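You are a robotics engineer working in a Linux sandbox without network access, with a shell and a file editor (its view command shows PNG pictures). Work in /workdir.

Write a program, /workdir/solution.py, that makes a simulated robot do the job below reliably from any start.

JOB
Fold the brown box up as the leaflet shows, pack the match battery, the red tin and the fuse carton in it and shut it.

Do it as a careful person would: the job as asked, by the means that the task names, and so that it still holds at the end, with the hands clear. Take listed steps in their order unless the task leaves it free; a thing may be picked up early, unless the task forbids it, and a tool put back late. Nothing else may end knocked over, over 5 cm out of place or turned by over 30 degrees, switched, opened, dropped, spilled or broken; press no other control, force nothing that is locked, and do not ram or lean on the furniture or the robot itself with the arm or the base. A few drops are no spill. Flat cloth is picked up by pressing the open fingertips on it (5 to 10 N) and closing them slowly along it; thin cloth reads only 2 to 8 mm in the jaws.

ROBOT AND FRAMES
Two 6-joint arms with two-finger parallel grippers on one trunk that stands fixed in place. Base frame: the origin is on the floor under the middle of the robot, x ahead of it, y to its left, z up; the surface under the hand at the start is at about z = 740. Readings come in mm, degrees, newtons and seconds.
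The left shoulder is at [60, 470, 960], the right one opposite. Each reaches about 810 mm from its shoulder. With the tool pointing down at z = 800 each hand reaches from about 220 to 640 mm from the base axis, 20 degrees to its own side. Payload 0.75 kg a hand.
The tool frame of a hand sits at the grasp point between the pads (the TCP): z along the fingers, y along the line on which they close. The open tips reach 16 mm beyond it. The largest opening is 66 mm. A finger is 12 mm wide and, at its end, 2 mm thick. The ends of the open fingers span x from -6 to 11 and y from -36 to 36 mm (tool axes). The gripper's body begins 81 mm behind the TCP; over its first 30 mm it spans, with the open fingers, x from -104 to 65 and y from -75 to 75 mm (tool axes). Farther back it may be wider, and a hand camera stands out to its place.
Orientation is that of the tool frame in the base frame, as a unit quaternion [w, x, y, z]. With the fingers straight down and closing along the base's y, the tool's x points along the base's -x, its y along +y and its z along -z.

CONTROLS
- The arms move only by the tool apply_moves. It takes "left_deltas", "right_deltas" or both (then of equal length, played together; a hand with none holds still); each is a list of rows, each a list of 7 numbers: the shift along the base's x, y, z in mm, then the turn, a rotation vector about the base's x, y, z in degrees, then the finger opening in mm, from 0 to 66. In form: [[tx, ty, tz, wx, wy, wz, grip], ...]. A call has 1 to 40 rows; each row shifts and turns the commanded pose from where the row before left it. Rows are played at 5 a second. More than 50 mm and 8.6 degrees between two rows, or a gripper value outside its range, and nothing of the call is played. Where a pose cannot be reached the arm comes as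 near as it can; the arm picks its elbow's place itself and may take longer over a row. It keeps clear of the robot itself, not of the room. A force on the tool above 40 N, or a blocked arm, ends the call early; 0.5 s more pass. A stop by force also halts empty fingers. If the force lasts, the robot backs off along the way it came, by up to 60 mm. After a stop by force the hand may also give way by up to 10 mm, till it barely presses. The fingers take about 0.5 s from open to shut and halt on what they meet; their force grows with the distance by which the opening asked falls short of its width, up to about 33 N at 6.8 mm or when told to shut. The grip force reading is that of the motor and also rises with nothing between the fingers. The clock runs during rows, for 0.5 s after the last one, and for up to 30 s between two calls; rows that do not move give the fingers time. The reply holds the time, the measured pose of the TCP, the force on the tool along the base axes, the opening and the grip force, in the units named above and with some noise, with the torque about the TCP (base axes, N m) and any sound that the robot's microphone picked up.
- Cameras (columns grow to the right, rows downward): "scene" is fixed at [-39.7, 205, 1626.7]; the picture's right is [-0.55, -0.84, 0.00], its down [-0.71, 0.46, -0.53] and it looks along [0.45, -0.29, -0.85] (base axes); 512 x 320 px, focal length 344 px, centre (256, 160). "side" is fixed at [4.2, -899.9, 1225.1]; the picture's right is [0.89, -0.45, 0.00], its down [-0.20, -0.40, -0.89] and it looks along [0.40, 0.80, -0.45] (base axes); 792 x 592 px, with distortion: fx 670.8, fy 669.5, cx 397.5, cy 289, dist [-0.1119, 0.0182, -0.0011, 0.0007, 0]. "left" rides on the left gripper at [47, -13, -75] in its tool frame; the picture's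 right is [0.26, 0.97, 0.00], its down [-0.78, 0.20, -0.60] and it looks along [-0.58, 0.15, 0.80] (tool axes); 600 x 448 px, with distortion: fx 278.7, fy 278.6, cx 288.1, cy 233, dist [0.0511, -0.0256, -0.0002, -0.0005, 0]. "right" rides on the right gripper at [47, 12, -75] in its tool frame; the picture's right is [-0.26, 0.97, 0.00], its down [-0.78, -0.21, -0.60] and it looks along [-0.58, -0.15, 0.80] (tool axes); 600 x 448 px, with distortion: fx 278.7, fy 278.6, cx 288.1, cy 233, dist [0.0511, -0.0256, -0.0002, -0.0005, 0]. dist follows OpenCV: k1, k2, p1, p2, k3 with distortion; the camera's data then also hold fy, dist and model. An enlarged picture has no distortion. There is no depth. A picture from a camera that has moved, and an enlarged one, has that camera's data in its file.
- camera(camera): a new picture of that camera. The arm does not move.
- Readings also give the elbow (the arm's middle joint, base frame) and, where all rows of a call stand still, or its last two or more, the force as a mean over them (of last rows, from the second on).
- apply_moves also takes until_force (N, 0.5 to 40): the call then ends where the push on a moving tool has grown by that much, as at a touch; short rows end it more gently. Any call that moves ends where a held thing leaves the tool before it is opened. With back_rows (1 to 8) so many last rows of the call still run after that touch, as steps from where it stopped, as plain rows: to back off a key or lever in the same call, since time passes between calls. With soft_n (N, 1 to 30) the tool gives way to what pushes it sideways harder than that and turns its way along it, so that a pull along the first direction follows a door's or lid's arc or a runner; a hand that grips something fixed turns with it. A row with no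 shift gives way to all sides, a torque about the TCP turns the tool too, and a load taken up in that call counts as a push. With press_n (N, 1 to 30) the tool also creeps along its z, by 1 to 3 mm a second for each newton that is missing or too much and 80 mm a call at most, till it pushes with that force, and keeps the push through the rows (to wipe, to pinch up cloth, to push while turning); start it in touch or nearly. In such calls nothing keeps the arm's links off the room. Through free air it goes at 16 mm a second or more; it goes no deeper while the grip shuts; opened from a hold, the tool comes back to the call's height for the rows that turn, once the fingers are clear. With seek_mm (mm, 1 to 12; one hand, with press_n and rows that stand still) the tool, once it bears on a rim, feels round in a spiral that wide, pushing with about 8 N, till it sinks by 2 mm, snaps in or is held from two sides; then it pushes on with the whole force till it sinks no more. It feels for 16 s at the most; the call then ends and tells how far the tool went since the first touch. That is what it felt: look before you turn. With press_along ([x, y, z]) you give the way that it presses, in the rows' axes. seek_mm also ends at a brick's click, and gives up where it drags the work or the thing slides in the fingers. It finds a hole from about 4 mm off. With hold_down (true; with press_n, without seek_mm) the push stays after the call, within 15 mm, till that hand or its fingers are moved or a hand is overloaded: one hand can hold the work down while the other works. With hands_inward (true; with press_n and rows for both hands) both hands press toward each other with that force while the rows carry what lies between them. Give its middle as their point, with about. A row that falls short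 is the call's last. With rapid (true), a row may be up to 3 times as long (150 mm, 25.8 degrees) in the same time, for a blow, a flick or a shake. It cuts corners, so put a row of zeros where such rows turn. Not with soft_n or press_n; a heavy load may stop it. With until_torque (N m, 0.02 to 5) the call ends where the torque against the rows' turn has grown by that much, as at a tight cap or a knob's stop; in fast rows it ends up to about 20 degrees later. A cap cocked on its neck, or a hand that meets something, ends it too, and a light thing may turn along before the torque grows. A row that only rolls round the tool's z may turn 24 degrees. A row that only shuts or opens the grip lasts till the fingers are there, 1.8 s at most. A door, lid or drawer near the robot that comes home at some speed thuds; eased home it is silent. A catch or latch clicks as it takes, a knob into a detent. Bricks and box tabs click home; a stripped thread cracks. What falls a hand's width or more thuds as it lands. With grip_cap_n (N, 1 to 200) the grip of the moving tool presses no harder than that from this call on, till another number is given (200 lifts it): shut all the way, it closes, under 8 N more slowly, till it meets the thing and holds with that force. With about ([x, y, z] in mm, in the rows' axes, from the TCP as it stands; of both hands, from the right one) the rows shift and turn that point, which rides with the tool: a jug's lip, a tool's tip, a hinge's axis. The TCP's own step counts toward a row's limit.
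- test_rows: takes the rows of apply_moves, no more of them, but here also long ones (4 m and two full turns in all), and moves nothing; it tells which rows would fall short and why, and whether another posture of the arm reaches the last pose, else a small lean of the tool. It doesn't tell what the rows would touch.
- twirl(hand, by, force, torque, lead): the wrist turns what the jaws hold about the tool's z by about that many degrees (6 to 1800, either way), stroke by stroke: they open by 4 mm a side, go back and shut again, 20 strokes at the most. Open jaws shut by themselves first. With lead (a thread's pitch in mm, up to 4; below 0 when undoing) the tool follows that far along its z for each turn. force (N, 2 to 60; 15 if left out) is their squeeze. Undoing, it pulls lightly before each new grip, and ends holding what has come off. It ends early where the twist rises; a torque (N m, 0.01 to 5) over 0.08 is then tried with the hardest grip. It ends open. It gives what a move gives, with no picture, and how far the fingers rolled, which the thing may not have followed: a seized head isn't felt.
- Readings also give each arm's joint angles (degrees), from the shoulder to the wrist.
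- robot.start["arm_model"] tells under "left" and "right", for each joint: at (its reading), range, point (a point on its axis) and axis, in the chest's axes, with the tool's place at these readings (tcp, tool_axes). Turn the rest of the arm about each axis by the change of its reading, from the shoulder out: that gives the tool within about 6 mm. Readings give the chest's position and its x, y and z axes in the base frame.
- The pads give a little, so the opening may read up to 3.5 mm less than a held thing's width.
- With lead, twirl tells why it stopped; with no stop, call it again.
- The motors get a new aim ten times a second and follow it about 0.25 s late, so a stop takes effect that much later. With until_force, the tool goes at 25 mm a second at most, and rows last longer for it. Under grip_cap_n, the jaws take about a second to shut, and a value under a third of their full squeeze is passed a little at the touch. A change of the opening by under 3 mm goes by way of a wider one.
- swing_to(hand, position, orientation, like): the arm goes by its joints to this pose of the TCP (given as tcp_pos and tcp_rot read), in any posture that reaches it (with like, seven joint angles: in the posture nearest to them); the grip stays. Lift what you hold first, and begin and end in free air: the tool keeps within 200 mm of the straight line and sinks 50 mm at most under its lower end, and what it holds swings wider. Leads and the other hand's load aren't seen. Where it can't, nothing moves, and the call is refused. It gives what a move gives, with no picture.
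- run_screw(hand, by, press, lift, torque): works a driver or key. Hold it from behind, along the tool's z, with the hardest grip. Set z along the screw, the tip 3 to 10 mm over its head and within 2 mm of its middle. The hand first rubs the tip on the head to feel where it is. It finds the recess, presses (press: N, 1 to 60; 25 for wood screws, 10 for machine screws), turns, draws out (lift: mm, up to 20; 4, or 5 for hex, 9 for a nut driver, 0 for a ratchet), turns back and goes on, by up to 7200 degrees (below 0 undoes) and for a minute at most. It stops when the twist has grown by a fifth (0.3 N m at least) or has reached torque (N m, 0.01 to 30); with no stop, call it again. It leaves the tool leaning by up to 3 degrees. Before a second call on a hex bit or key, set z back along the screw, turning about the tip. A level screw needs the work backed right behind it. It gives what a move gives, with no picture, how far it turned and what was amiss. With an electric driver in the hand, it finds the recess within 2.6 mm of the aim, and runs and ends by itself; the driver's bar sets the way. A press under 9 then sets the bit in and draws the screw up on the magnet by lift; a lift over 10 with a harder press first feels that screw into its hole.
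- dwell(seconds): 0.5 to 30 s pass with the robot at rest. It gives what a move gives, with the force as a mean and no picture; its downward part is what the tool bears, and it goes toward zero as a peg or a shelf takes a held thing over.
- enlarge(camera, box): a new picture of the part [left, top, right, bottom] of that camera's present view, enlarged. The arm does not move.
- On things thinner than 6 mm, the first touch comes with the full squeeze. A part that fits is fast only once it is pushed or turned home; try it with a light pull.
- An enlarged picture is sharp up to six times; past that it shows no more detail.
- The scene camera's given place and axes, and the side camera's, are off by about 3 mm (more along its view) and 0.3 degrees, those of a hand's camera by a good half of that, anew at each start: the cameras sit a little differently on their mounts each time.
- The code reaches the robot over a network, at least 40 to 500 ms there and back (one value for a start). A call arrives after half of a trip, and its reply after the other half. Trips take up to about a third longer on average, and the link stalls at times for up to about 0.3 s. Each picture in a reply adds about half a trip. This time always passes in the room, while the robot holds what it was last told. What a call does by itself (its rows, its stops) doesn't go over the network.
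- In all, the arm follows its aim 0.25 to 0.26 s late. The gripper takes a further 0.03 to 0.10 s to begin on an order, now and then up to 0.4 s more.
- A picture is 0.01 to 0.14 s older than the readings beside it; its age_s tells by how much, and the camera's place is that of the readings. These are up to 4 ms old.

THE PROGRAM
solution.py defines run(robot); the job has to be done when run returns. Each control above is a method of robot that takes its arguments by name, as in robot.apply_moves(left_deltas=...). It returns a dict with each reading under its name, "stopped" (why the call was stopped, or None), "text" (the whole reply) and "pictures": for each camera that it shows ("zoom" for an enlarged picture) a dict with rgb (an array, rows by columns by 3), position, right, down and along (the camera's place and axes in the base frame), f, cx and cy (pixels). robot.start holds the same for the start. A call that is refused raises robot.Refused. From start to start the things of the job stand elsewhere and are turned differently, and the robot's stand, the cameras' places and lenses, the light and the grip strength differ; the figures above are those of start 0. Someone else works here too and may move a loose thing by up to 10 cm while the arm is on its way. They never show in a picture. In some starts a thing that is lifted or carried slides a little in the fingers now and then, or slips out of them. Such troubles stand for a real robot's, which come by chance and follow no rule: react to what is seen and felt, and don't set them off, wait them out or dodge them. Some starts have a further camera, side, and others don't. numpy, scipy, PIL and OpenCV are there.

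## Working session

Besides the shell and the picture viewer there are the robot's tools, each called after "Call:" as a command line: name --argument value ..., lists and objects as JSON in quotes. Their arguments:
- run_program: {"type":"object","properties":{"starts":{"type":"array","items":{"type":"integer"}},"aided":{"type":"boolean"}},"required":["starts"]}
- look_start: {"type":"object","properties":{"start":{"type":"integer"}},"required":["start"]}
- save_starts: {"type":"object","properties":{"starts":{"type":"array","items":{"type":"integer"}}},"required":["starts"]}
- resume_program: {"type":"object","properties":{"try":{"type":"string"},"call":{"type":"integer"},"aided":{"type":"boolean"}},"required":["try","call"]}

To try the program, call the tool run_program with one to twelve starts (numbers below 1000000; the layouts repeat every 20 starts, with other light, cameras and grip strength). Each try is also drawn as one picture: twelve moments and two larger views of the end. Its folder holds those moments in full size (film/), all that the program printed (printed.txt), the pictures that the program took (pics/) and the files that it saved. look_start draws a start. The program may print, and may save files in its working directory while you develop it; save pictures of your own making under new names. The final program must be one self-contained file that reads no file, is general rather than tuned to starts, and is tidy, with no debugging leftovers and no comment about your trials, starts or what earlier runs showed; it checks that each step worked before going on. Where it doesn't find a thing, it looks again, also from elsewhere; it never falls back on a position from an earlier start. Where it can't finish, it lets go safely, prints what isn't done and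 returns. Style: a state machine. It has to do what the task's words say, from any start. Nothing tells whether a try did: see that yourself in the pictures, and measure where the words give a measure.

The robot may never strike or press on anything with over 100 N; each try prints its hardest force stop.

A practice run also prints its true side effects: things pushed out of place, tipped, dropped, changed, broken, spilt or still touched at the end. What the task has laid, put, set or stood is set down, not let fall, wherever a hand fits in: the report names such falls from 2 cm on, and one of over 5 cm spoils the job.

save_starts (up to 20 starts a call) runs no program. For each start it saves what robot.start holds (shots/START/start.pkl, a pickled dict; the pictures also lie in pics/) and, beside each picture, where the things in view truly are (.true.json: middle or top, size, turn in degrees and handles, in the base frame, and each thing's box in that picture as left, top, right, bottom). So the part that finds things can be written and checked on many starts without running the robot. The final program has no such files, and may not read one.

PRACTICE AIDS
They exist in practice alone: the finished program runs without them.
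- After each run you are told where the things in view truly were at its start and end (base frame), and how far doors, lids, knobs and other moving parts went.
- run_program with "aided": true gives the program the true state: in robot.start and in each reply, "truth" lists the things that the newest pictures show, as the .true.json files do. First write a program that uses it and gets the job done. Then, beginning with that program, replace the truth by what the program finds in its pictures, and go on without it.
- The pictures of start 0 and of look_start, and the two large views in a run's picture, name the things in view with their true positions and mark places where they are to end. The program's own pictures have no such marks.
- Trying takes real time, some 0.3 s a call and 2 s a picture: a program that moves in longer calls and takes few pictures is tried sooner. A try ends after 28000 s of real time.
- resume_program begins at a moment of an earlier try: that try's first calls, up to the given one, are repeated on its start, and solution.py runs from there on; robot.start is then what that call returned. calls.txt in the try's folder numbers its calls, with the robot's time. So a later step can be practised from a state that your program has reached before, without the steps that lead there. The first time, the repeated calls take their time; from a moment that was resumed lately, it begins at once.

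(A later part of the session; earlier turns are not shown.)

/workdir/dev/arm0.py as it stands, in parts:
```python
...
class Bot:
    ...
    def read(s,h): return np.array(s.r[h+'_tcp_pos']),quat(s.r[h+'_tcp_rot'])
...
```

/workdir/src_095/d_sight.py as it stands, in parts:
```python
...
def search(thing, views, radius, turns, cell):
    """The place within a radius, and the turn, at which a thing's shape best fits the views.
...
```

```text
At 52 s: make room for folding
At 99 s: make room for folding
At 116 s: make room for folding
At 133 s: make room for folding
At 133 s: raise the far side wall
At 205 s: raise the near side wall
At 293 s: turn the four ears in
At 412 s: crease the inner wall
At 483 s: roll the front wall over and lock it
At 594 s: raise the far wing
At 667 s: raise the near wing
At 760 s: raise the flap
At 830 s: pack the battery, the tin and the carton
At 858 s: pack the battery, the tin and the carton
At 903 s: pack the battery, the tin and the carton
At 924 s: pack the battery, the tin and the carton
At 939 s: shut the lid
The box is folded, packed and shut.

start 72: the program ran to its end; ended at 1303 s after 696 calls; force stops 3, the hardest at 48 N; side effects: none; picture: runs/096_start72/film.png
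truly, at the start (base frame, mm): brown box middle [329.0, -128.0, 741.0], turned 164.0 degrees; match battery middle [487.0, 190.0, 749.0], turned 143.0 degrees; brown box inside top [328.0, -130.0, 743.0], turned 164.0 degrees; red tin middle [362.0, 131.0, 751.0], turned 22.0 degrees; fuse carton middle [583.0, 68.0, 750.0], turned -135.0 degrees; brown box inner wall middle [374.0, 35.0, 741.0], turned to -0.0 degrees (shut 90.0, open 0.0); brown box wall top middle [366.0, 8.0, 741.0], turned to -0.0 degrees (shut 90.0, open 0.0); brown box back wall middle [298.0, -236.0, 741.0], turned to -0.0 degrees (shut 90.0, open 0.0); brown box front wall middle [359.0, -20.0, 741.0], turned to -0.0 degrees (shut 90.0, open 0.0); brown box right front ear middle [236.0, 14.0, 741.0], turned to -0.0 degrees (shut 90.0, open 0.0); brown box right side middle [206.0, -94.0, 741.0], turned to 0.0 degrees (shut 90.0, open 0.0); brown box left side middle [451.0, -162.0, 741.0], turned to 0.0 degrees (shut 90.0, open 0.0); brown box right back ear middle [176.0, -202.0, 741.0], turned to 0.0 degrees (shut 90.0, open 0.0); brown box left back ear middle [421.0, -270.0, 741.0], turned to 0.0 degrees (shut 90.0, open 0.0); brown box left front ear middle [481.0, -54.0, 741.0], turned to -0.0 degrees (shut 90.0, open 0.0); brown box lid middle [270.0, -340.0, 741.0], turned to 0.0 degrees (shut 90.0, open 0.0)
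truly, at the end (base frame, mm): brown box middle [349.0, 48.0, 741.0], turned -171.0 degrees; match battery middle [354.0, 9.0, 752.0], turned 98.0 degrees; brown box inside top [349.0, 46.0, 743.0], turned -171.0 degrees; red tin middle [309.0, 61.0, 754.0], turned 20.0 degrees; fuse carton middle [384.0, 77.0, 753.0], turned -174.0 degrees; brown box wall top middle [336.0, 130.0, 793.0], turned to 90.4 degrees (shut 90.0, open 0.0); brown box front wall middle [336.0, 134.0, 767.0], turned to 89.4 degrees (shut 90.0, open 0.0); brown box inner wall middle [337.0, 127.0, 767.0], turned to 88.8 degrees (shut 90.0, open 0.0); brown box right front ear middle [265.0, 119.0, 767.0], turned to 89.6 degrees (shut 90.0, open 0.0); brown box lid flap middle [338.0, 123.0, 769.0], turned to 88.4 degrees (shut 90.0, open 0.0); brown box left front ear middle [408.0, 141.0, 767.0], turned to 89.6 degrees (shut 90.0, open 0.0); brown box lid middle [350.0, 42.0, 791.0], turned to 91.7 degrees (shut 90.0, open 0.0); brown box right lid wing middle [255.0, 31.0, 771.0], turned to 93.9 degrees (shut 90.0, open 0.0); brown box right side middle [249.0, 32.0, 767.0], turned to 89.3 degrees (shut 90.0, open 0.0); brown box left lid wing middle [444.0, 60.0, 771.0], turned to 93.8 degrees (shut 90.0, open 0.0); brown box left side middle [450.0, 63.0, 767.0], turned to 89.6 degrees (shut 90.0, open 0.0)
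truly, parts that move: brown box inner wall turns from 90 (shut) to 0 (open) degrees: -0 at the start, -0.1 to 121.6 on the way, 88.8 at the end; brown box wall top turns from 90 (shut) to 0 (open) degrees: -0 at the start, -1 to 92.7 on the way, 90.4 at the end; brown box back wall turns from 90 (shut) to 0 (open) degrees: -0 at the start, -1.6 to 90.5 on the way, 89.1 at the end; brown box front wall turns from 90 (shut) to 0 (open) degrees: -0 at the start, -5.4 to 90.5 on the way, 89.4 at the end; brown box right front ear turns from 90 (shut) to 0 (open) degrees: -0 at the start, -22.6 to 159.5 on the way, 89.6 at the end; brown box right side turns from 90 (shut) to 0 (open) degrees: 0 at the start, 0 to 147.4 on the way, 89.3 at the end; brown box left side turns from 90 (shut) to 0 (open) degrees: 0 at the start, 0 to 147.9 on the way, 89.6 at the end; brown box right back ear turns from 90 (shut) to 0 (open) degrees: 0 at the start, -22.6 to 160.4 on the way, 89.5 at the end
At 0 s: find the blank
At 67 s: make room for folding
At 129 s: make room for folding
At 152 s: make room for folding
At 171 s: make room for folding
At 194 s: make room for folding
At 194 s: raise the far side wall
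At 297 s: raise the near side wall
At 353 s: raise the near side wall
At 449 s: turn the four ears in
At 585 s: crease the inner wall
At 664 s: roll the front wall over and lock it
At 801 s: raise the far wing
At 890 s: raise the near wing
At 947 s: raise the near wing
At 1035 s: raise the flap
At 1104 s: pack the battery, the tin and the carton
At 1138 s: pack the battery, the tin and the carton
At 1160 s: pack the battery, the tin and the carton
At 1184 s: pack the battery, the tin and the carton
At 1203 s: shut the lid
The box is folded, packed and shut.

start 73: the program ran to its end; ended at 1169 s after 671 calls; force stops 2, the hardest at 40 N; side effects: none; picture: runs/096_start73/film.png
truly, at the start (base frame, mm): brown box middle [311.0, -270.0, 741.0], turned -180.0 degrees; match battery middle [381.0, 145.0, 749.0], turned 28.0 degrees; brown box inside top [311.0, -272.0, 743.0], turned -180.0 degrees; red tin middle [346.0, 19.0, 751.0], turned -180.0 degrees; fuse carton middle [515.0, -48.0, 750.0], turned 100.0 degrees; brown box left side middle [438.0, -270.0, 741.0], turned to 0.0 degrees (shut 90.0, open 0.0); brown box left back ear middle [438.0, -382.0, 741.0], turned to 0.0 degrees (shut 90.0, open 0.0); brown box back wall middle [311.0, -383.0, 741.0], turned to -0.0 degrees (shut 90.0, open 0.0); brown box left front ear middle [438.0, -157.0, 741.0], turned to -0.0 degrees (shut 90.0, open 0.0); brown box front wall middle [311.0, -158.0, 741.0], turned to -0.0 degrees (shut 90.0, open 0.0); brown box wall top middle [310.0, -129.0, 741.0], turned to -0.0 degrees (shut 90.0, open 0.0); brown box right side middle [184.0, -271.0, 741.0], turned to 0.0 degrees (shut 90.0, open 0.0); brown box inner wall middle [310.0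, -101.0, 741.0], turned to -0.0 degrees (shut 90.0, open 0.0); brown box left lid wing middle [428.0, -493.0, 741.0], turned to 0.0 degrees (shut 90.0, open 0.0); brown box lid middle [312.0, -490.0, 741.0], turned to 0.0 degrees (shut 90.0, open 0.0); brown box right back ear middle [184.0, -383.0, 741.0], turned to 0.0 degrees (shut 90.0, open 0.0)
truly, at the end (base frame, mm): brown box middle [350.0, 54.0, 741.0], turned -174.0 degrees; match battery middle [356.0, 15.0, 752.0], turned 96.0 degrees; brown box inside top [351.0, 53.0, 743.0], turned -174.0 degrees; red tin middle [305.0, 76.0, 754.0], turned -179.0 degrees; fuse carton middle [386.0, 81.0, 753.0], turned -175.0 degrees; brown box wall top middle [341.0, 137.0, 793.0], turned to 80.8 degrees (shut 90.0, open 0.0); brown box front wall middle [341.0, 141.0, 767.0], turned to 89.5 degrees (shut 90.0, open 0.0); brown box inner wall middle [342.0, 133.0, 769.0], turned to 98.3 degrees (shut 90.0, open 0.0); brown box right front ear middle [269.0, 129.0, 767.0], turned to 89.6 degrees (shut 90.0, open 0.0); brown box lid flap middle [342.0, 129.0, 772.0], turned to 87.4 degrees (shut 90.0, open 0.0); brown box left front ear middle [413.0, 145.0, 767.0], turned to 89.6 degrees (shut 90.0, open 0.0); brown box lid middle [351.0, 47.0, 793.0], turned to 92.2 degrees (shut 90.0, open 0.0); brown box right lid wing middle [255.0, 40.0, 773.0], turned to 92.1 degrees (shut 90.0, open 0.0); brown box right side middle [249.0, 43.0, 767.0], turned to 89.6 degrees (shut 90.0, open 0.0); brown box left lid wing middle [446.0, 61.0, 773.0], turned to 93.5 degrees (shut 90.0, open 0.0); brown box left side middle [451.0, 65.0, 767.0], turned to 89.6 degrees (shut 90.0, open 0.0)
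truly, parts that move: brown box left side turns from 90 (shut) to 0 (open) degrees: 0 at the start, 0 to 149.4 on the way, 89.6 at the end; brown box left back ear turns from 90 (shut) to 0 (open) degrees: 0 at the start, -30.6 to 158.9 on the way, 89.4 at the end; brown box back wall turns from 90 (shut) to 0 (open) degrees: -0 at the start, -1.6 to 90.6 on the way, 87.5 at the end; brown box left front ear turns from 90 (shut) to 0 (open) degrees: -0 at the start, -30.4 to 155.3 on the way, 89.6 at the end; brown box front wall turns from 90 (shut) to 0 (open) degrees: -0 at the start, -5.3 to 90.5 on the way, 89.5 at the end; brown box wall top turns from 90 (shut) to 0 (open) degrees: -0 at the start, -0.8 to 83.1 on the way, 80.8 at the end; brown box right side turns from 90 (shut) to 0 (open) degrees: 0 at the start, 0 to 154.3 on the way, 89.6 at the end; brown box inner wall turns from 90 (shut) to 0 (open) degrees: -0 at the start, -0.1 to 131.3 on the way, 98.3 at the end
At 0 s: find the blank
At 55 s: make room for folding
At 109 s: make room for folding
At 134 s: make room for folding
At 157 s: make room for folding
At 178 s: make room for folding
At 178 s: raise the far side wall
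At 265 s: raise the near side wall
At 373 s: turn the four ears in
At 501 s: crease the inner wall
At 580 s: roll the front wall over and lock it
At 710 s: raise the far wing
At 788 s: raise the near wing
At 887 s: raise the flap
At 953 s: pack the battery, the tin and the carton
At 999 s: pack the battery, the tin and the carton
At 1020 s: pack the battery, the tin and the carton
Setback: a thing is no longer where it was seen
At 1024 s: pack the battery, the tin and the carton
At 1050 s: pack the battery, the tin and the carton
At 1068 s: shut the lid
The box is folded, packed and shut.
```

```bash
cd /workdir; cp solution.py my/dev_096.py; awk '/===== .* SHUT/{f=1} f' runs/096_start65/dbg.txt | cut -c1-230; echo; awk '/===== .* SHUT/{f=1} f' runs/096_start64/dbg.txt | cut -c1-200
```

```text
===== 641 958.8 SHUT
   agree 118 0 0 mm 0.3
645 966.7 L held [104.2  45.8  42. ] F [-3.  3.  5.] g 1.8 26.4  | 342 32 9
648 971.8   pinched in [-2.1 18.5] out [ 1.6 18.5] phi 0 F [ 1. -3.  1.] g 1.7 26.5 flap:90 | 342 32 9
649 975.1 R lifted [   7.3 -169.5  208.7] F [-8. -8. -4.] g 1.7 26.2 fbe:84 lid:36 flap:52 | 345 30 10 tilt 2
651 979.2 R let go [  -2.7 -295.1  166.1] F [ 0. -0. -4.] g 36.0 0.0 fbe:82 lid:12 flap:62 | 342 31 9
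654 983.1 R behind [   0.7 -330.4   32.7] F [ 0.  0. -5.] g 0.0 20.4  | 342 31 9
655 986.9 R raised [   4.8 -152.1  158.8] F [-1. -2. -3.] g 0.0 20.1 fbe:85 back:37 lid:44 | 342 31 9
   >> 656 stopped in row 12 (right hand): the force on the tool passed its limit at 40 N (the readings are from after the stop); the commanded pose is now the measured one
656 990.1 R over [ 29.8  -9.8 157.7] F [5. 2. 2.] g 0.0 0.1 fbe:94 back:63 lid:60 | 367 69 5
657 992.8 R away [   4.7 -290.9  150.2] F [-5.  1.  2.] g 0.0 0.0 fbe:83 back:23 lid:26 | 370 63 9
659 995.3 R low [   2.  -201.9   30.5] F [-5. -2.  4.] g 0.0 0.0  | 369 63 9
660 998.7 R back up [  7.4 -88.   56.9] F [-7. -7.  7.] g 0.1 1.1 fbe:88 back:59 lid:43 nbe:87 | 370 63 9
661 1000.5 R open [   4.1 -101.7   39.8] F [ 3. -3.  5.] g 32.1 0.0 back:57 lid:38 | 369 64 8
662 1001.9 R fold [ -1.6 -80.1  44.4] F [ 2. -1.  1.] g 36.6 0.1 back:71 | 367 66 7
663 1003.3 R fold [ -1.8 -73.3  52.4] F [ 0. -2. -5.] g 49.6 0.0 back:78 lid:40 | 367 66 7
664 1004.6 R fold [ -1.  -67.6  55.5] F [-0. -2. -5.] g 57.2 0.0 fbe:89 back:84 nbe:89 | 367 66 7
665 1006.0 R fold [  0.  -64.7  55.9] F [-1. -2. -2.] g 57.3 0.1 back:87 lid:42 | 367 66 7
   brace -85.12553085721905
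671 1015.7 L tuck [  1.1  97.2 143.4] F [ 4. -9.  3.] g 66.0 1.2 lid:46 flap:60 | 367 69 7
672 1016.9 L tuck [  1.5  98.1 131.8] F [ 2. -6. 18.] g 66.2 2.5 back:80 lid:58 flap:57 | 367 69 7
   >> 673 stopped in row 3 (left hand): the force on the tool passed its limit at 44 N (the readings are from after the stop); the commanded pose is now the measured one
673 1018.1 L tuck [  3.1  94.3 124.4] F [ 1. -1.  5.] g 64.9 21.7 nw:92 flap:63 | 369 65 7
674 1019.4 L tuck [  3.2  74.9 121.9] F [ 3. -6.  9.] g 53.2 24.6 back:84 lid:52 flap:90 | 369 65 7
675 1021.1 L tuck [  3.4  76.5 101.6] F [-4.  4. 22.] g 51.6 26.4 back:82 lid:61 flap:96 | 369 65 7
676 1022.8 L tuck [ 4.2 86.2 77.8] F [-1.  5. 14.] g 62.5 26.2 back:84 lid:70 nw:90 flap:72 | 374 48 8
677 1024.4 L tuck [ 4.7 84.8 53.5] F [ 2. -1. 12.] g 58.6 25.8 back:89 lid:73 flap:81 | 374 48 8
678 1026.1 L tuck [-1.1 84.2 53. ] F [ 6. -4. 14.] g 56.4 25.1 back:90 lid:71 flap:86 | 368 48 8
   >> 679 stopped in row 8 (left hand): the force on the tool passed its limit at 40 N (the readings are from after the stop); the commanded pose is now the measured one
679 1028.3 L tuck [ -2.4  77.4 113.3] F [-0.  3.  9.] g 64.6 22.0 back:83 lid:62 flap:67 | 366 46 8 tilt 2
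   >> 680 stopped in row 4 (left hand): the force on the tool passed its limit at 43 N (the readings are from after the stop); the commanded pose is now the measured one
680 1029.8 L tuck [  2.9  72.6 117.7] F [ 1. -0.  6.] g 65.0 23.3 lid:60 | 371 42 7
681 1030.9 L home [  2.8  40.7 123.6] F [-0. -1. 11.] g 64.7 22.1  | 371 42 7
685 1037.4 R withdrawn [   0.5 -255.4  170.1] F [ 7.  1. -2.] g 57.6 0.0 back:60 fw:90 lid:35 flap:119 nbe:87 | 357 151 7
   agree 284 25 197 mm 0.6
690 1043.0 LOOK 31 FAILED   TRUE fs:90 ffe:90 fbe:86 front:89 back:46 top:88 inner:92 fw:90 ns:89 lid:36 nw:90 flap:71 nbe:86 nfe:90 | 357 152 7
   agree 227 32 135 mm 0.7
696 1047.0 LOOK 32 FAILED   TRUE fs:90 ffe:90 fbe:86 front:89 back:46 top:88 inner:92 fw:90 ns:89 lid:36 nw:90 flap:71 nbe:86 nfe:90 | 357 152 7
   agree 376 25 57 mm 0.5
702 1052.4 LOOK 33 fs:94 ns:87 ffe:84 nfe:83 fbe:86 nbe:85 front:94 top:68 inner:102 back:90 lid:86 fw:94 nw:95 flap:72 | 360.3 152.6 -172.9   TRUE fs:90 ffe:90 fbe:86 front:89 back:46 top:88 inner:92 fw:90 ns:89 lid:36 nw:90 flap

===== 612 952.2 SHUT
   agree 126 0 0 mm 0.3
616 960.1 L held [104.1  46.4  43.5] F [-0.  1.  2.] g 1.9 26.1  | 369 27 9
619 965.1   pinched in [-2.6 18.9] out [ 1.6 18.9] phi 0 F [ 2. -5.  2.] g 2.2 25.7 flap:90 | 369 26 9
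620 968.6 R lifted [   7.2 -171.1  207. ] F [ -8. -10.  -2.] g 1.8 26.0 lid:21 flap:57 fbe:86 | 374 27 10
622 972.8 R let go [  -3.5 -297.4  164.6] F [ 1.  0. -4.] g 36.1 0.0 lid:6 flap:65 fbe:84 | 369 27 9
624 976.0 R behind [  -1.9 -328.1   33.6] F [-4.  1.  4.] g 0.1 19.7  | 369 27 9
625 979.6 R raised [   0.8 -150.9  155.6] F [ 1. -1. -4.] g 0.1 20.4 back:54 lid:21 fbe:87 | 370 27 9
626 982.7 R over [  3.    6.  118.3] F [-5. -6.  3.] g 0.1 20.6 back:90 lid:55 fbe:90 | 370 27 9
627 985.7 R away [  -4.6 -285.8  148.3] F [-5.  0.  0.] g 0.1 19.7 lid:22 fbe:85 | 370 27 9
629 988.3 R low [  -0.3 -200.8   30.3] F [-4. -2.  4.] g 0.1 20.1 nbe:85 back:38 | 370 27 9
630 991.7 R back up [  4.1 -89.1  53.6] F [-5. -4.  3.] g 0.1 20.1 nbe:89 back:88 lid:24 fbe:90 | 370 27 9
631 993.5 R open [  1.4 -99.7  40.4] F [ 3. -1.  4.] g 32.3 1.1  | 370 30 8
632 995.2 R fold [ -0.2 -84.4  47.6] F [ 0. -3.  2.] g 37.1 0.1 back:90 lid:30 | 370 32 7
633 996.6 R fold [  3.3 -77.2  50.3] F [-1. -4. -3.] g 48.8 0.0 lid:48 | 371 34 7
634 998.1 R fold [  3.3 -67.7  56.3] F [ 1. -3. -4.] g 56.5 0.2 lid:54 | 371 34 7
635 1000.0 R fold [  2.  -64.8  56.5] F [ 2. -2. -2.] g 58.4 0.1 lid:58 | 371 34 7
   brace -81.48118119842597
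640 1008.1 L tuck [ -0.8 103.3 129.3] F [ 5. -9. -2.] g 66.0 0.1 lid:55 flap:59 | 365 41 6
641 1009.3 L tuck [  0.6 115.7 114.2] F [ 5. -9. -1.] g 66.0 0.1 lid:63 | 365 41 6
642 1010.6 L tuck [  1.5  91.1 107.3] F [ 4. -7. -1.] g 39.2 0.2 back:86 lid:69 flap:76 | 365 46 7
643 1011.9 L tuck [  1.1  83.7 103.3] F [ 5. -5. -1.] g 35.7 0.8 lid:71 flap:85 | 365 41 7
644 1013.1 L tuck [ 1.4 74.5 99.3] F [ 4. -3. -1.] g 29.9 0.7 flap:109 | 366 39 7
645 1014.3 L tuck [ 1.6 69.5 96.8] F [-3.  8.  2.] g 28.6 1.0 flap:117 | 367 38 7
646 1015.5 L tuck [-2.5 73.9 64.4] F [1. 0. 3.] g 29.0 2.9 lid:81 flap:121 | 364 36 8
647 1016.7 L tuck [-2.7 78.9 57.9] F [0. 0. 3.] g 29.8 3.2 back:89 flap:115 | 364 36 8
648 1018.9 L tuck [-2.  94.3 76.7] F [-3.  5.  2.] g 35.9 0.6 flap:94 | 364 37 9
649 1020.3 L tuck [ -1.5 100.9  55. ] F [-0. -1.  4.] g 35.9 0.3 lid:90 flap:90 | 364 37 9
650 1021.6 L home [-1.8 86.9 49.2] F [-2.  2.  5.] g 36.3 1.1 back:90 lid:92 flap:88 | 364 37 9
654 1028.0 R withdrawn [  -0.3 -250.5  172.3] F [ 1.  0. -6.] g 58.1 0.0 back:88 | 363 38 9
   agree 505 13 0 mm 0.5
659 1033.9 LOOK 31 fs:92 ns:88 ffe:81 nfe:81 fbe:82 nbe:84 front:87 top:71 inner:101 back:90 lid:88 fw:93 nw:93 flap:65 | 361.0 36.6 9.1   TRUE ns:90 inner:92 nfe:90 top:87 nbe:89 front:89 back:88 fs:
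```

View /workdir/runs/096_start65/film.png

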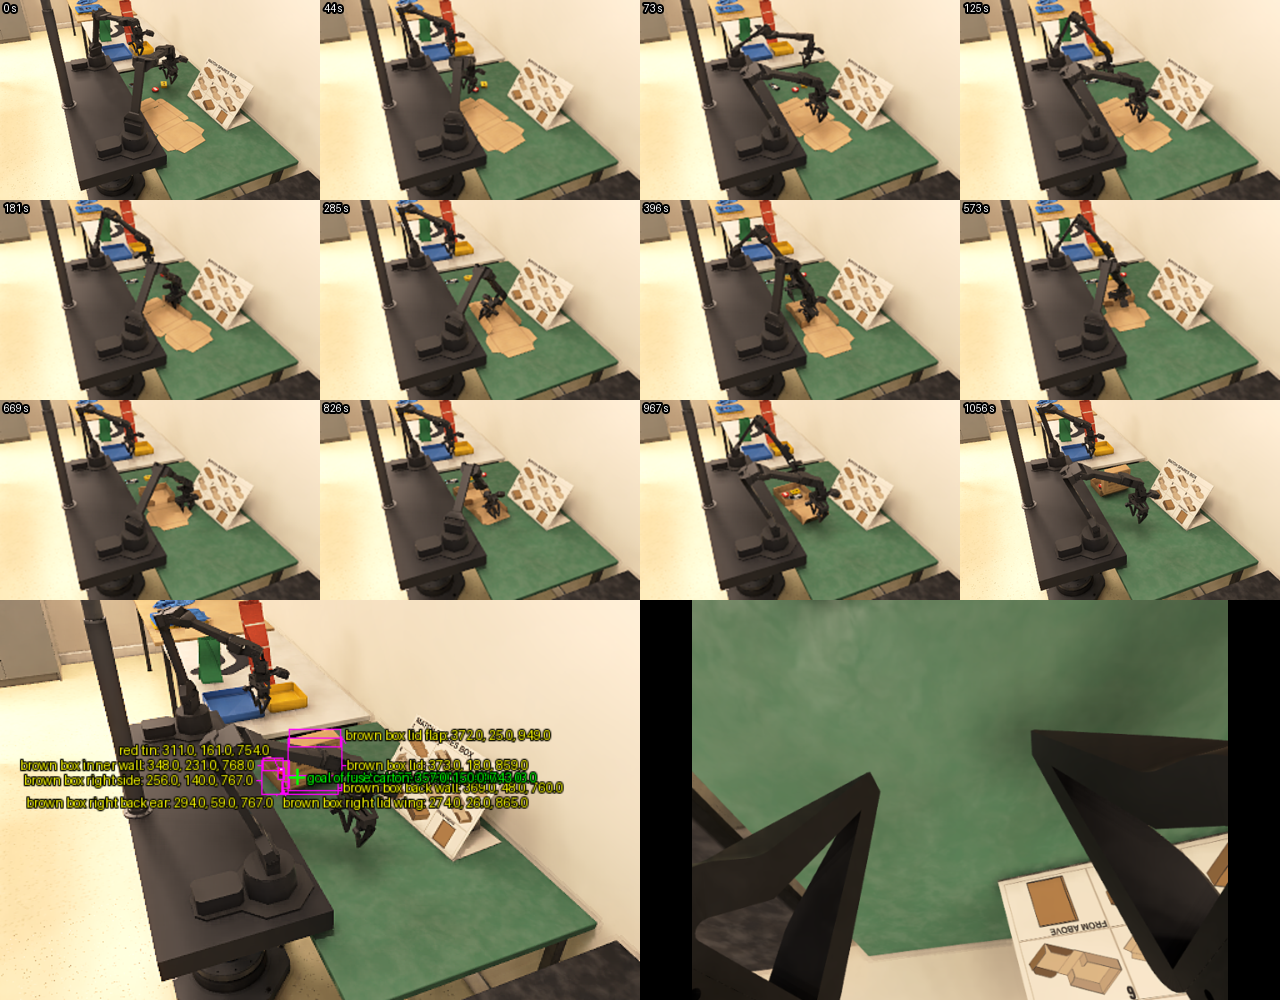

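```bash
cd /workdir; cat > my/lids.py <<'EOF'
import re,sys,glob
for d in sorted(sum([glob.glob(f'runs/{p}*') for p in sys.argv[1:]],[])):
    try: L=open(d+'/dbg.txt').read().split('\n')
    except: continue
    ang={}; out=[]; on=False
    for l in L:
        t=l.split('TRUE')[1] if 'LOOK' in l and 'TRUE' in l else (l if 'LOOK' not in l else '')
        for k,v in re.findall(r'(\w+):(-?\d+)',t): ang[k]=int(v)
        if l.startswith('=====') and 'SHUT' in l: on=True; out.append('| SHUT b%s l%s fw%s nw%s fl%s e%s/%s:'%tuple(ang.get(k) for k in 'back lid fw nw flap fbe nbe'.split()))
        m=re.search(r' [RL] (lifted|let go|raised|over|away|low|back up|open|fold|tuck|home|withdrawn|\w+ \w+|\w+) \[',l)
        if on and m and m[1] not in('held','behind','open'): out.append('%s %s,%s'%(m[1][:3],ang.get('back'),ang.get('lid',0)))
        if on and 'force on the tool' in l: out.append('STOP')
    if out: print(d[5:],re.sub(r'(tuc \S+ )+(?=tuc)','',' '.join(out)))
EOF
python3 my/lids.py 09 08 | tail -32; sed -n '/^class Sight/,$p' src/d_sight.py
```

```text
086_start33 | SHUT bNone lNone fw84 nw87 fl72 e83/83: lif None,18 let None,6 rai 56,18 ove 91,41 awa 91,16 low 37,16 bac 86,16 fol 90,18 fol 90,34 fol 90,40 tuc 67,24 hom 67,24 wit 63,17 | SHUT b43 l17 fw79 nw87 fl72 e86/85: | SHUT b43 l17 fw79 nw87 fl72 e86/85: | SHUT b43 l17 fw79 nw87 fl72 e86/85: | SHUT b43 l17 fw79 nw87 fl72 e86/85:
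088_start25 | SHUT bNone lNone fw93 nw92 fl72 e84/84: lif None,16 let None,2 rai 60,13 ove 90,59 awa 90,25 low 40,25 bac 90,25 fol 90,33 fol 90,50 fol 90,58 fol 90,58 tuc 90,90 hom 90,90 wit 90,90
088_start34 | SHUT bNone lNone fw92 nw93 fl72 e84/83: lif None,15 let None,-1 rai 62,10 ove 90,56 awa 90,24 low 39,24 bac 89,24 fol 90,33 fol 90,48 fol 90,55 fol 90,59 tuc 86,92 hom 86,92 wit 86,92
093_start44 | SHUT b0 lNone fw91 nw93 fl71 e83/84: lif 0,26 let 0,10 rai 46,30 ove 90,58 awa 90,25 low 38,25 bac 87,25 fol 90,36 fol 90,51 fol 90,58 fol 90,58 tuc 90,90 hom 90,92 wit 90,92
093_start45 | SHUT bNone lNone fw92 nw93 fl70 e83/83: lif None,18 let None,4 rai 58,16 ove 90,58 awa 90,24 low 38,24 bac 87,24 fol 90,36 fol 90,49 fol 90,56 fol 90,59 tuc 90,90 hom 90,91 wit 87,91
093_start46 | SHUT b0 lNone fw92 nw93 fl70 e83/83: lif 0,13 let 0,-1 rai 62,9 ove 90,58 awa 90,24 low 39,24 bac 85,26 fol 90,34 fol 90,52 fol 90,55 fol 90,60 tuc 87,92 hom 89,92 wit 89,92
093_start48 | SHUT bNone l0 fw94 nw94 fl68 e83/82: lif None,23 let None,6 rai 54,21 ove 90,56 awa 90,23 low 38,23 bac 86,25 fol 90,30 fol 90,46 fol 90,52 fol 90,58 tuc 89,91 hom 89,91 wit 87,91
093_start49 | SHUT bNone lNone fw91 nw93 fl70 e84/83: hau None,0 hau None,0 lif None,14 let None,-1 rai 61,11 ove 90,56 awa 90,23 low 39,23 bac 86,23 fol 90,32 fol 90,50 fol 90,55 fol 90,60 tuc 88,91 hom 90,91 wit 88,91
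093_start51 | SHUT bNone lNone fw92 nw96 fl70 e82/82: lif None,29 let None,10 rai 46,32 ove 90,57 awa 90,24 low 37,24 bac 86,24 fol 90,32 fol 90,52 fol 90,56 fol 90,59 tuc 88,92 hom 88,92 wit 88,92
093_start52 | SHUT bNone lNone fw94 nw94 fl70 e83/83: lif None,37 let None,13 rai 39,42 STOP ove 63,60 awa 24,26 low 24,26 bac 55,38 fol 68,38 fol 78,42 fol 87,42 fol 89,42 tuc 89,90 hom 89,92 wit 89,92
094_start45 | SHUT bNone lNone fw94 nw94 fl69 e82/83: lif None,21 let None,5 rai 57,18 ove 90,55 awa 90,23 low 38,23 bac 89,23 fol 90,31 fol 90,44 fol 90,54 fol 90,59 tuc 90,90 hom 90,92 wit 90,92
094_start46 | SHUT b0 lNone fw90 nw94 fl71 e83/83: lif 0,14 let 0,1 rai 60,11 ove 90,56 awa 90,24 low 39,24 bac 88,24 fol 90,34 fol 90,53 fol 90,56 fol 90,60 tuc 87,92 hom 88,92 wit 88,92
094_start47 | SHUT b0 lNone fw92 nw94 fl72 e84/84: lif 0,14 let 0,-1 rai 62,10 ove 90,55 awa 90,23 low 39,23 bac 87,23 fol 90,33 fol 90,50 fol 90,56 fol 90,59 tuc 87,92 hom 89,92 wit 89,92
094_start48 | SHUT b0 lNone fw94 nw93 fl71 e83/82: lif 0,22 let 0,6 rai 54,20 ove 90,58 awa 90,24 low 38,24 bac 86,24 fol 90,32 fol 90,47 fol 90,55 fol 90,60 tuc 89,92 hom 89,92 wit 89,92
094_start53 | SHUT b0 lNone fw92 nw93 fl70 e82/82: lif 0,38 let 0,13 rai 35,48 STOP ove 57,63 awa 21,28 low 21,28 bac 55,43 fol 70,39 fol 79,47 fol 85,46 fol 85,46 tuc 86,91 hom 89,91 wit 89,91
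094_start57 | SHUT b0 lNone fw90 nw90 fl70 e82/82: lif 0,35 let 0,13 rai 40,41 ove 90,59 awa 90,25 low 36,25 bac 90,27 fol 90,34 fol 90,53 fol 90,58 fol 90,60 tuc 90,91 hom 90,92 wit 90,92
094_start58 | SHUT bNone lNone fw93 nw93 fl70 e83/82: lif None,29 let None,10 rai 48,31 ove 90,57 awa 90,24 low 37,24 bac 90,26 fol 90,32 fol 90,48 fol 90,55 fol 90,60 tuc 87,92 hom 89,92 wit 88,92
094_start59 | SHUT bNone lNone fw91 nw92 fl72 e83/84: lif None,16 let None,2 rai 60,13 ove 90,56 awa 90,23 low 38,23 bac 88,23 fol 90,34 fol 90,50 fol 90,58 fol 90,60 tuc 90,91 hom 90,91 wit 87,91
094_start60 | SHUT b0 lNone fw90 nw95 fl71 e83/83: lif 0,27 let 0,9 rai 50,29 ove 90,56 awa 90,24 low 38,24 bac 89,24 fol 89,34 fol 89,50 fol 89,58 fol 89,60 tuc 90,90 hom 90,92 wit 88,92
094_start67 | SHUT b0 lNone fw94 nw92 fl70 e83/82: lif 0,33 let 0,11 rai 44,35 ove 90,59 awa 90,24 low 37,24 bac 89,26 fol 90,35 fol 90,51 fol 90,59 fol 90,59 tuc 90,90 hom 90,90 wit 88,92
096_start61 | SHUT b0 l0 fw92 nw91 fl70 e82/83: lif 0,28 let 0,8 rai 51,26 ove 90,57 awa 90,24 low 38,24 bac 88,26 fol 90,34 fol 90,50 fol 90,56 fol 90,60 tuc 89,92 hom 89,92 wit 89,92
096_start62 | SHUT b0 lNone fw93 nw95 fl71 e82/83: lif 31,41 let 7,15 rai 33,49 STOP ove 59,62 awa 22,28 low 22,28 bac 55,48 fol 68,44 fol 76,50 fol 82,48 fol 87,48 tuc 88,92 hom 88,92 wit 88,92
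096_start63 | SHUT b0 l2 fw96 nw92 fl70 e83/84: lif 0,25 let 0,7 rai 53,24 ove 90,57 awa 90,25 low 39,25 bac 90,25 fol 90,34 fol 90,50 fol 90,58 fol 90,60 tuc 90,91 hom 90,93 wit 88,93
096_start64 | SHUT bNone lNone fw92 nw92 fl70 e82/83: lif None,21 let None,6 rai 54,21 ove 90,55 awa 90,22 low 38,22 bac 88,24 fol 90,30 fol 90,48 fol 90,54 fol 90,58 tuc 89,90 hom 90,92 wit 88,92
096_start65 | SHUT b1 lNone fw93 nw94 fl71 e81/82: lif 1,36 let 1,12 rai 37,44 STOP ove 63,60 awa 23,26 low 23,26 bac 59,43 fol 71,38 fol 78,40 fol 84,40 fol 87,42 tuc 80,58 STOP tuc 90,71 STOP tuc 83,62 STOP tuc 83,60 hom 83,60 wit 60,35
096_start66 | SHUT bNone lNone fw95 nw93 fl70 e82/83: lif None,35 let None,12 rai 40,41 ove 67,58 awa 67,25 low 34,25 bac 82,27 fol 90,34 fol 90,47 fol 90,53 fol 90,60 tuc 89,90 hom 89,90 wit 87,90
096_start68 | SHUT bNone lNone fw92 nw95 fl71 e83/84: lif None,18 let None,3 rai 60,14 ove 90,57 awa 90,24 low 39,24 bac 88,24 fol 90,35 fol 90,50 fol 90,56 fol 90,59 tuc 88,91 hom 90,91 wit 88,91
096_start69 | SHUT b0 lNone fw95 nw94 fl70 e82/83: lif 0,15 let 0,0 rai 60,12 ove 90,57 awa 90,24 low 38,24 bac 86,24 fol 90,30 fol 90,47 fol 90,53 fol 90,60 tuc 89,91 hom 89,91 wit 88,91
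096_start70 | SHUT bNone lNone fw91 nw90 fl70 e82/82: lif None,35 let None,12 rai 40,40 ove 90,56 awa 90,23 low 36,23 bac 89,24 fol 90,33 fol 90,49 fol 90,55 fol 90,60 tuc 89,91 hom 89,91 wit 89,91
096_start71 | SHUT bNone l0 fw91 nw94 fl71 e82/82: lif None,28 let None,9 rai 48,30 ove 90,57 awa 90,24 low 37,24 bac 90,25 fol 90,31 fol 90,47 fol 90,56 fol 90,59 tuc 88,91 hom 88,91 wit 88,91
096_start72 | SHUT bNone lNone fw94 nw94 fl71 e82/83: lif None,25 let None,7 rai 52,24 ove 90,56 awa 90,24 low 38,24 bac 87,24 fol 90,31 fol 90,48 fol 90,55 fol 90,60 tuc 89,92 hom 89,92 wit 89,92
096_start73 | SHUT bNone lNone fw94 nw92 fl72 e82/83: lif None,15 let None,1 rai 59,12 ove 90,56 awa 90,24 low 39,24 bac 86,24 fol 90,32 fol 90,48 fol 90,54 fol 90,59 tuc 89,92 hom 89,92 wit 89,92
class Sight:
    """Finds things with the hands' cameras, and learns the hands' errors from the box's outline."""

    NOISE = 2.5                           # mm, of one point of the outline; they err together

    def __init__(self, link):
        self.link, self.hands = link, [link.left, link.right]
        self.mount = {hand: View(link.robot.start["pictures"][hand.name], hand) for hand in self.hands}
        self.forget()

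    def forget(self):
        self.doubt = np.diag(np.tile(ERROR_SPREAD, 2) ** 2)
        for hand in self.hands:
            hand.errors = np.zeros(len(ERROR_SPREAD))

    def picture(self, hand):
        return View(self.link.robot.camera(camera=hand.name)["pictures"][hand.name], hand)

    def fixed_views(self):
        return [View(self.link.robot.camera(camera=name)["pictures"][name])
                for name in self.link.robot.start["pictures"] if name not in ("left", "right")]

    def view_from(self, hand, eye, target, across, haste=.7):
        """A picture from as near the eye as the hand gets, the target just over the fingers in it.

        To spare the wrist a degree of turning, the camera may stay off by `haste` mm.
        """
        mount, gaze, wrist = self.mount[hand], unit(vec(0, -.3, 1)), haste * hand.joints[5]
        eye = vec(np.clip(eye[0], 235, 460), hand.sign * min(hand.sign * eye[1], 40), eye[2])
        home = unit((hand.shoulder - eye) * [1, 1, 0])
        shifts = [back * home - down * Z for back in range(-90, 520, 30) for down in (0, 40, 80)]
        best = np.inf, None, None
        for shift in sorted(shifts, key=norm):
            if norm(shift) < best[0] and eye[2] + shift[2] > TABLE + 190:
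                along = unit(target - eye - shift)
                for flip in (1, -1):
                    right = flip * unit(across - (across @ along) * along)
                    turn = (np.column_stack([right, np.cross(along, right), along])
                            @ np.array([X, np.cross(gaze, X), gaze]) @ mount.axes.T)
                    if hand.reaches(eye + shift, turn, 8, mount.place):
                        turning = abs(hand.solve(eye + shift, turn, mount.place)[5] - wrist)
                        cost = norm(shift) + haste * turning
                        if cost < best[0]:
                            best = cost, eye + shift + turn @ (TIP - mount.place), turn
        if best[1] is not None:
            hand.travel(*best[1:], OPEN)
        return self.picture(hand)

    def adjust(self, box, views, spread, reaches):
        """Fit the box's place, the angles in `spread` and the hands' errors to the outline."""
        names, size = list(spread), len(ERROR_SPREAD)
        count = 3 + len(names)
        prior = np.r_[box.centre[:2], box.yaw, [box.angle[name] for name in names],
                      self.hands[0].errors, self.hands[1].errors]
        weight = np.diag(np.r_[vec(30, 30, 8, *spread.values()) ** -2, np.zeros(2 * size)])
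        weight[count:, count:] = np.linalg.inv(self.doubt)

        def shaped(x):
            return box.moved(x[:2], x[2]).bent(**dict(zip(names, x[3:count])))

        def linearised(outline, x):
            first = count + size * self.hands.index(outline.view.hand)
            misses = outline.misses(shaped(x), x[first:first + size])
            slopes = np.zeros((len(x), len(misses)))
            for i in [*range(count), *range(first, first + size)]:
                y = x + .01 * np.eye(len(x))[i]
                slopes[i] = (outline.misses(shaped(y), y[first:first + size]) - misses) / .01
            return misses, slopes.T

        x = prior
        for reach in reaches:
            misses, slopes = map(np.concatenate, zip(*[linearised(Outline(view, shaped(x), reach), x)
                                                       for view in views]))
            change = np.zeros(len(x))
            for _ in range(8):
                trust = self.NOISE ** -2 / (1 + ((misses + slopes @ change) / max(1, reach / 4)) ** 2)
                information = slopes.T @ (trust[:, None] * slopes) + weight
                change = -np.linalg.solve(information, slopes.T @ (trust * misses) + weight @ (x - prior))
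            x = x + change
            self.hands[0].errors, self.hands[1].errors = x[count:].reshape(2, size)
        return shaped(x), np.linalg.inv(information)[count:, count:]

    @staticmethod
    def agreement(box, views, reach=6, within=2.5):
        """How many points of the outline the views bear out, and how many they belie."""
        outlines = [Outline(view, box, reach) for view in views]
        misses = np.concatenate([o.misses(box, o.view.hand.errors) for o in outlines])
        near = int((abs(misses) < within).sum())
        say("   agree", near, len(misses) - near, sum(o.belied for o in outlines), "mm %.1f" % np.median(np.r_[abs(misses), 0]))  #D
        return near, len(misses) - near + sum(o.belied for o in outlines)

    def fit(self, box, views, loose=(), reaches=(12, 8, 5, 5)):
        """The box as the views show it, or None; the loose panels may stand at any angle."""
        before, expected = [hand.errors for hand in self.hands], box.angle
        spread = {name: 12 if name in loose else 4 for name in PANELS if name in loose or box.angle[name]}
        for _ in range(2 if loose else 1):
            for name in loose:
                box = self.swung(box, views, name, expected[name])
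            self.hands[0].errors, self.hands[1].errors = before
            box, doubt = self.adjust(box, views, spread, reaches)
        seen, belied = self.agreement(box, views)
        if seen > max(30, 2.5 * belied):
            self.doubt = doubt + np.diag(np.tile(ERROR_SPREAD / 50, 2) ** 2)
            return box
        self.hands[0].errors, self.hands[1].errors = before
        return None

    @staticmethod
    def covered(box, views):
        """How much more card than mat the box covers; beside the table the floor may look like card."""
        return sum(float((view.cover(box) * view.table * (view.card - view.mat)).sum()) for view in views)

    def swung(self, box, views, name, expected):
        """The box with one panel at the angle at which it covers the card best."""
        return max([box.bent(**{name: angle}) for angle in (expected, *range(0, 115, 6))],
                   key=lambda bent: self.covered(bent, views) - 3 * abs(bent.angle[name] - expected))

    def opened(self, box, views):
        """The box with its back wall and lid at the angles at which they cover the card best."""
        return max([box.bent(back=back, lid=lid) for back in range(0, 91, 10) for lid in range(0, 91, 10)
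                    if abs(back - lid) <= 40],
                   key=lambda bent: self.covered(bent, views) + 10 * (bent.angle["back"] + bent.angle["lid"]))

    def confirm(self, hand, thing):
        """Make sure, just before touching a thing, that it still lies where it was seen."""
        view = self.picture(hand)
        if isinstance(thing, Box):
            seen, belied = self.agreement(thing, [view], 16, 7)
            stayed = belied <= max(12, seen)
        else:
            score, found = search(thing, [view], 24, (0,), 2)
            say("   glance %.2f" % score, found.centre - thing.centre)  #D
            stayed = score > .25 and norm(found.centre - thing.centre) < 10
        if not stayed:
            raise Trouble("a thing is no longer where it was seen")
```

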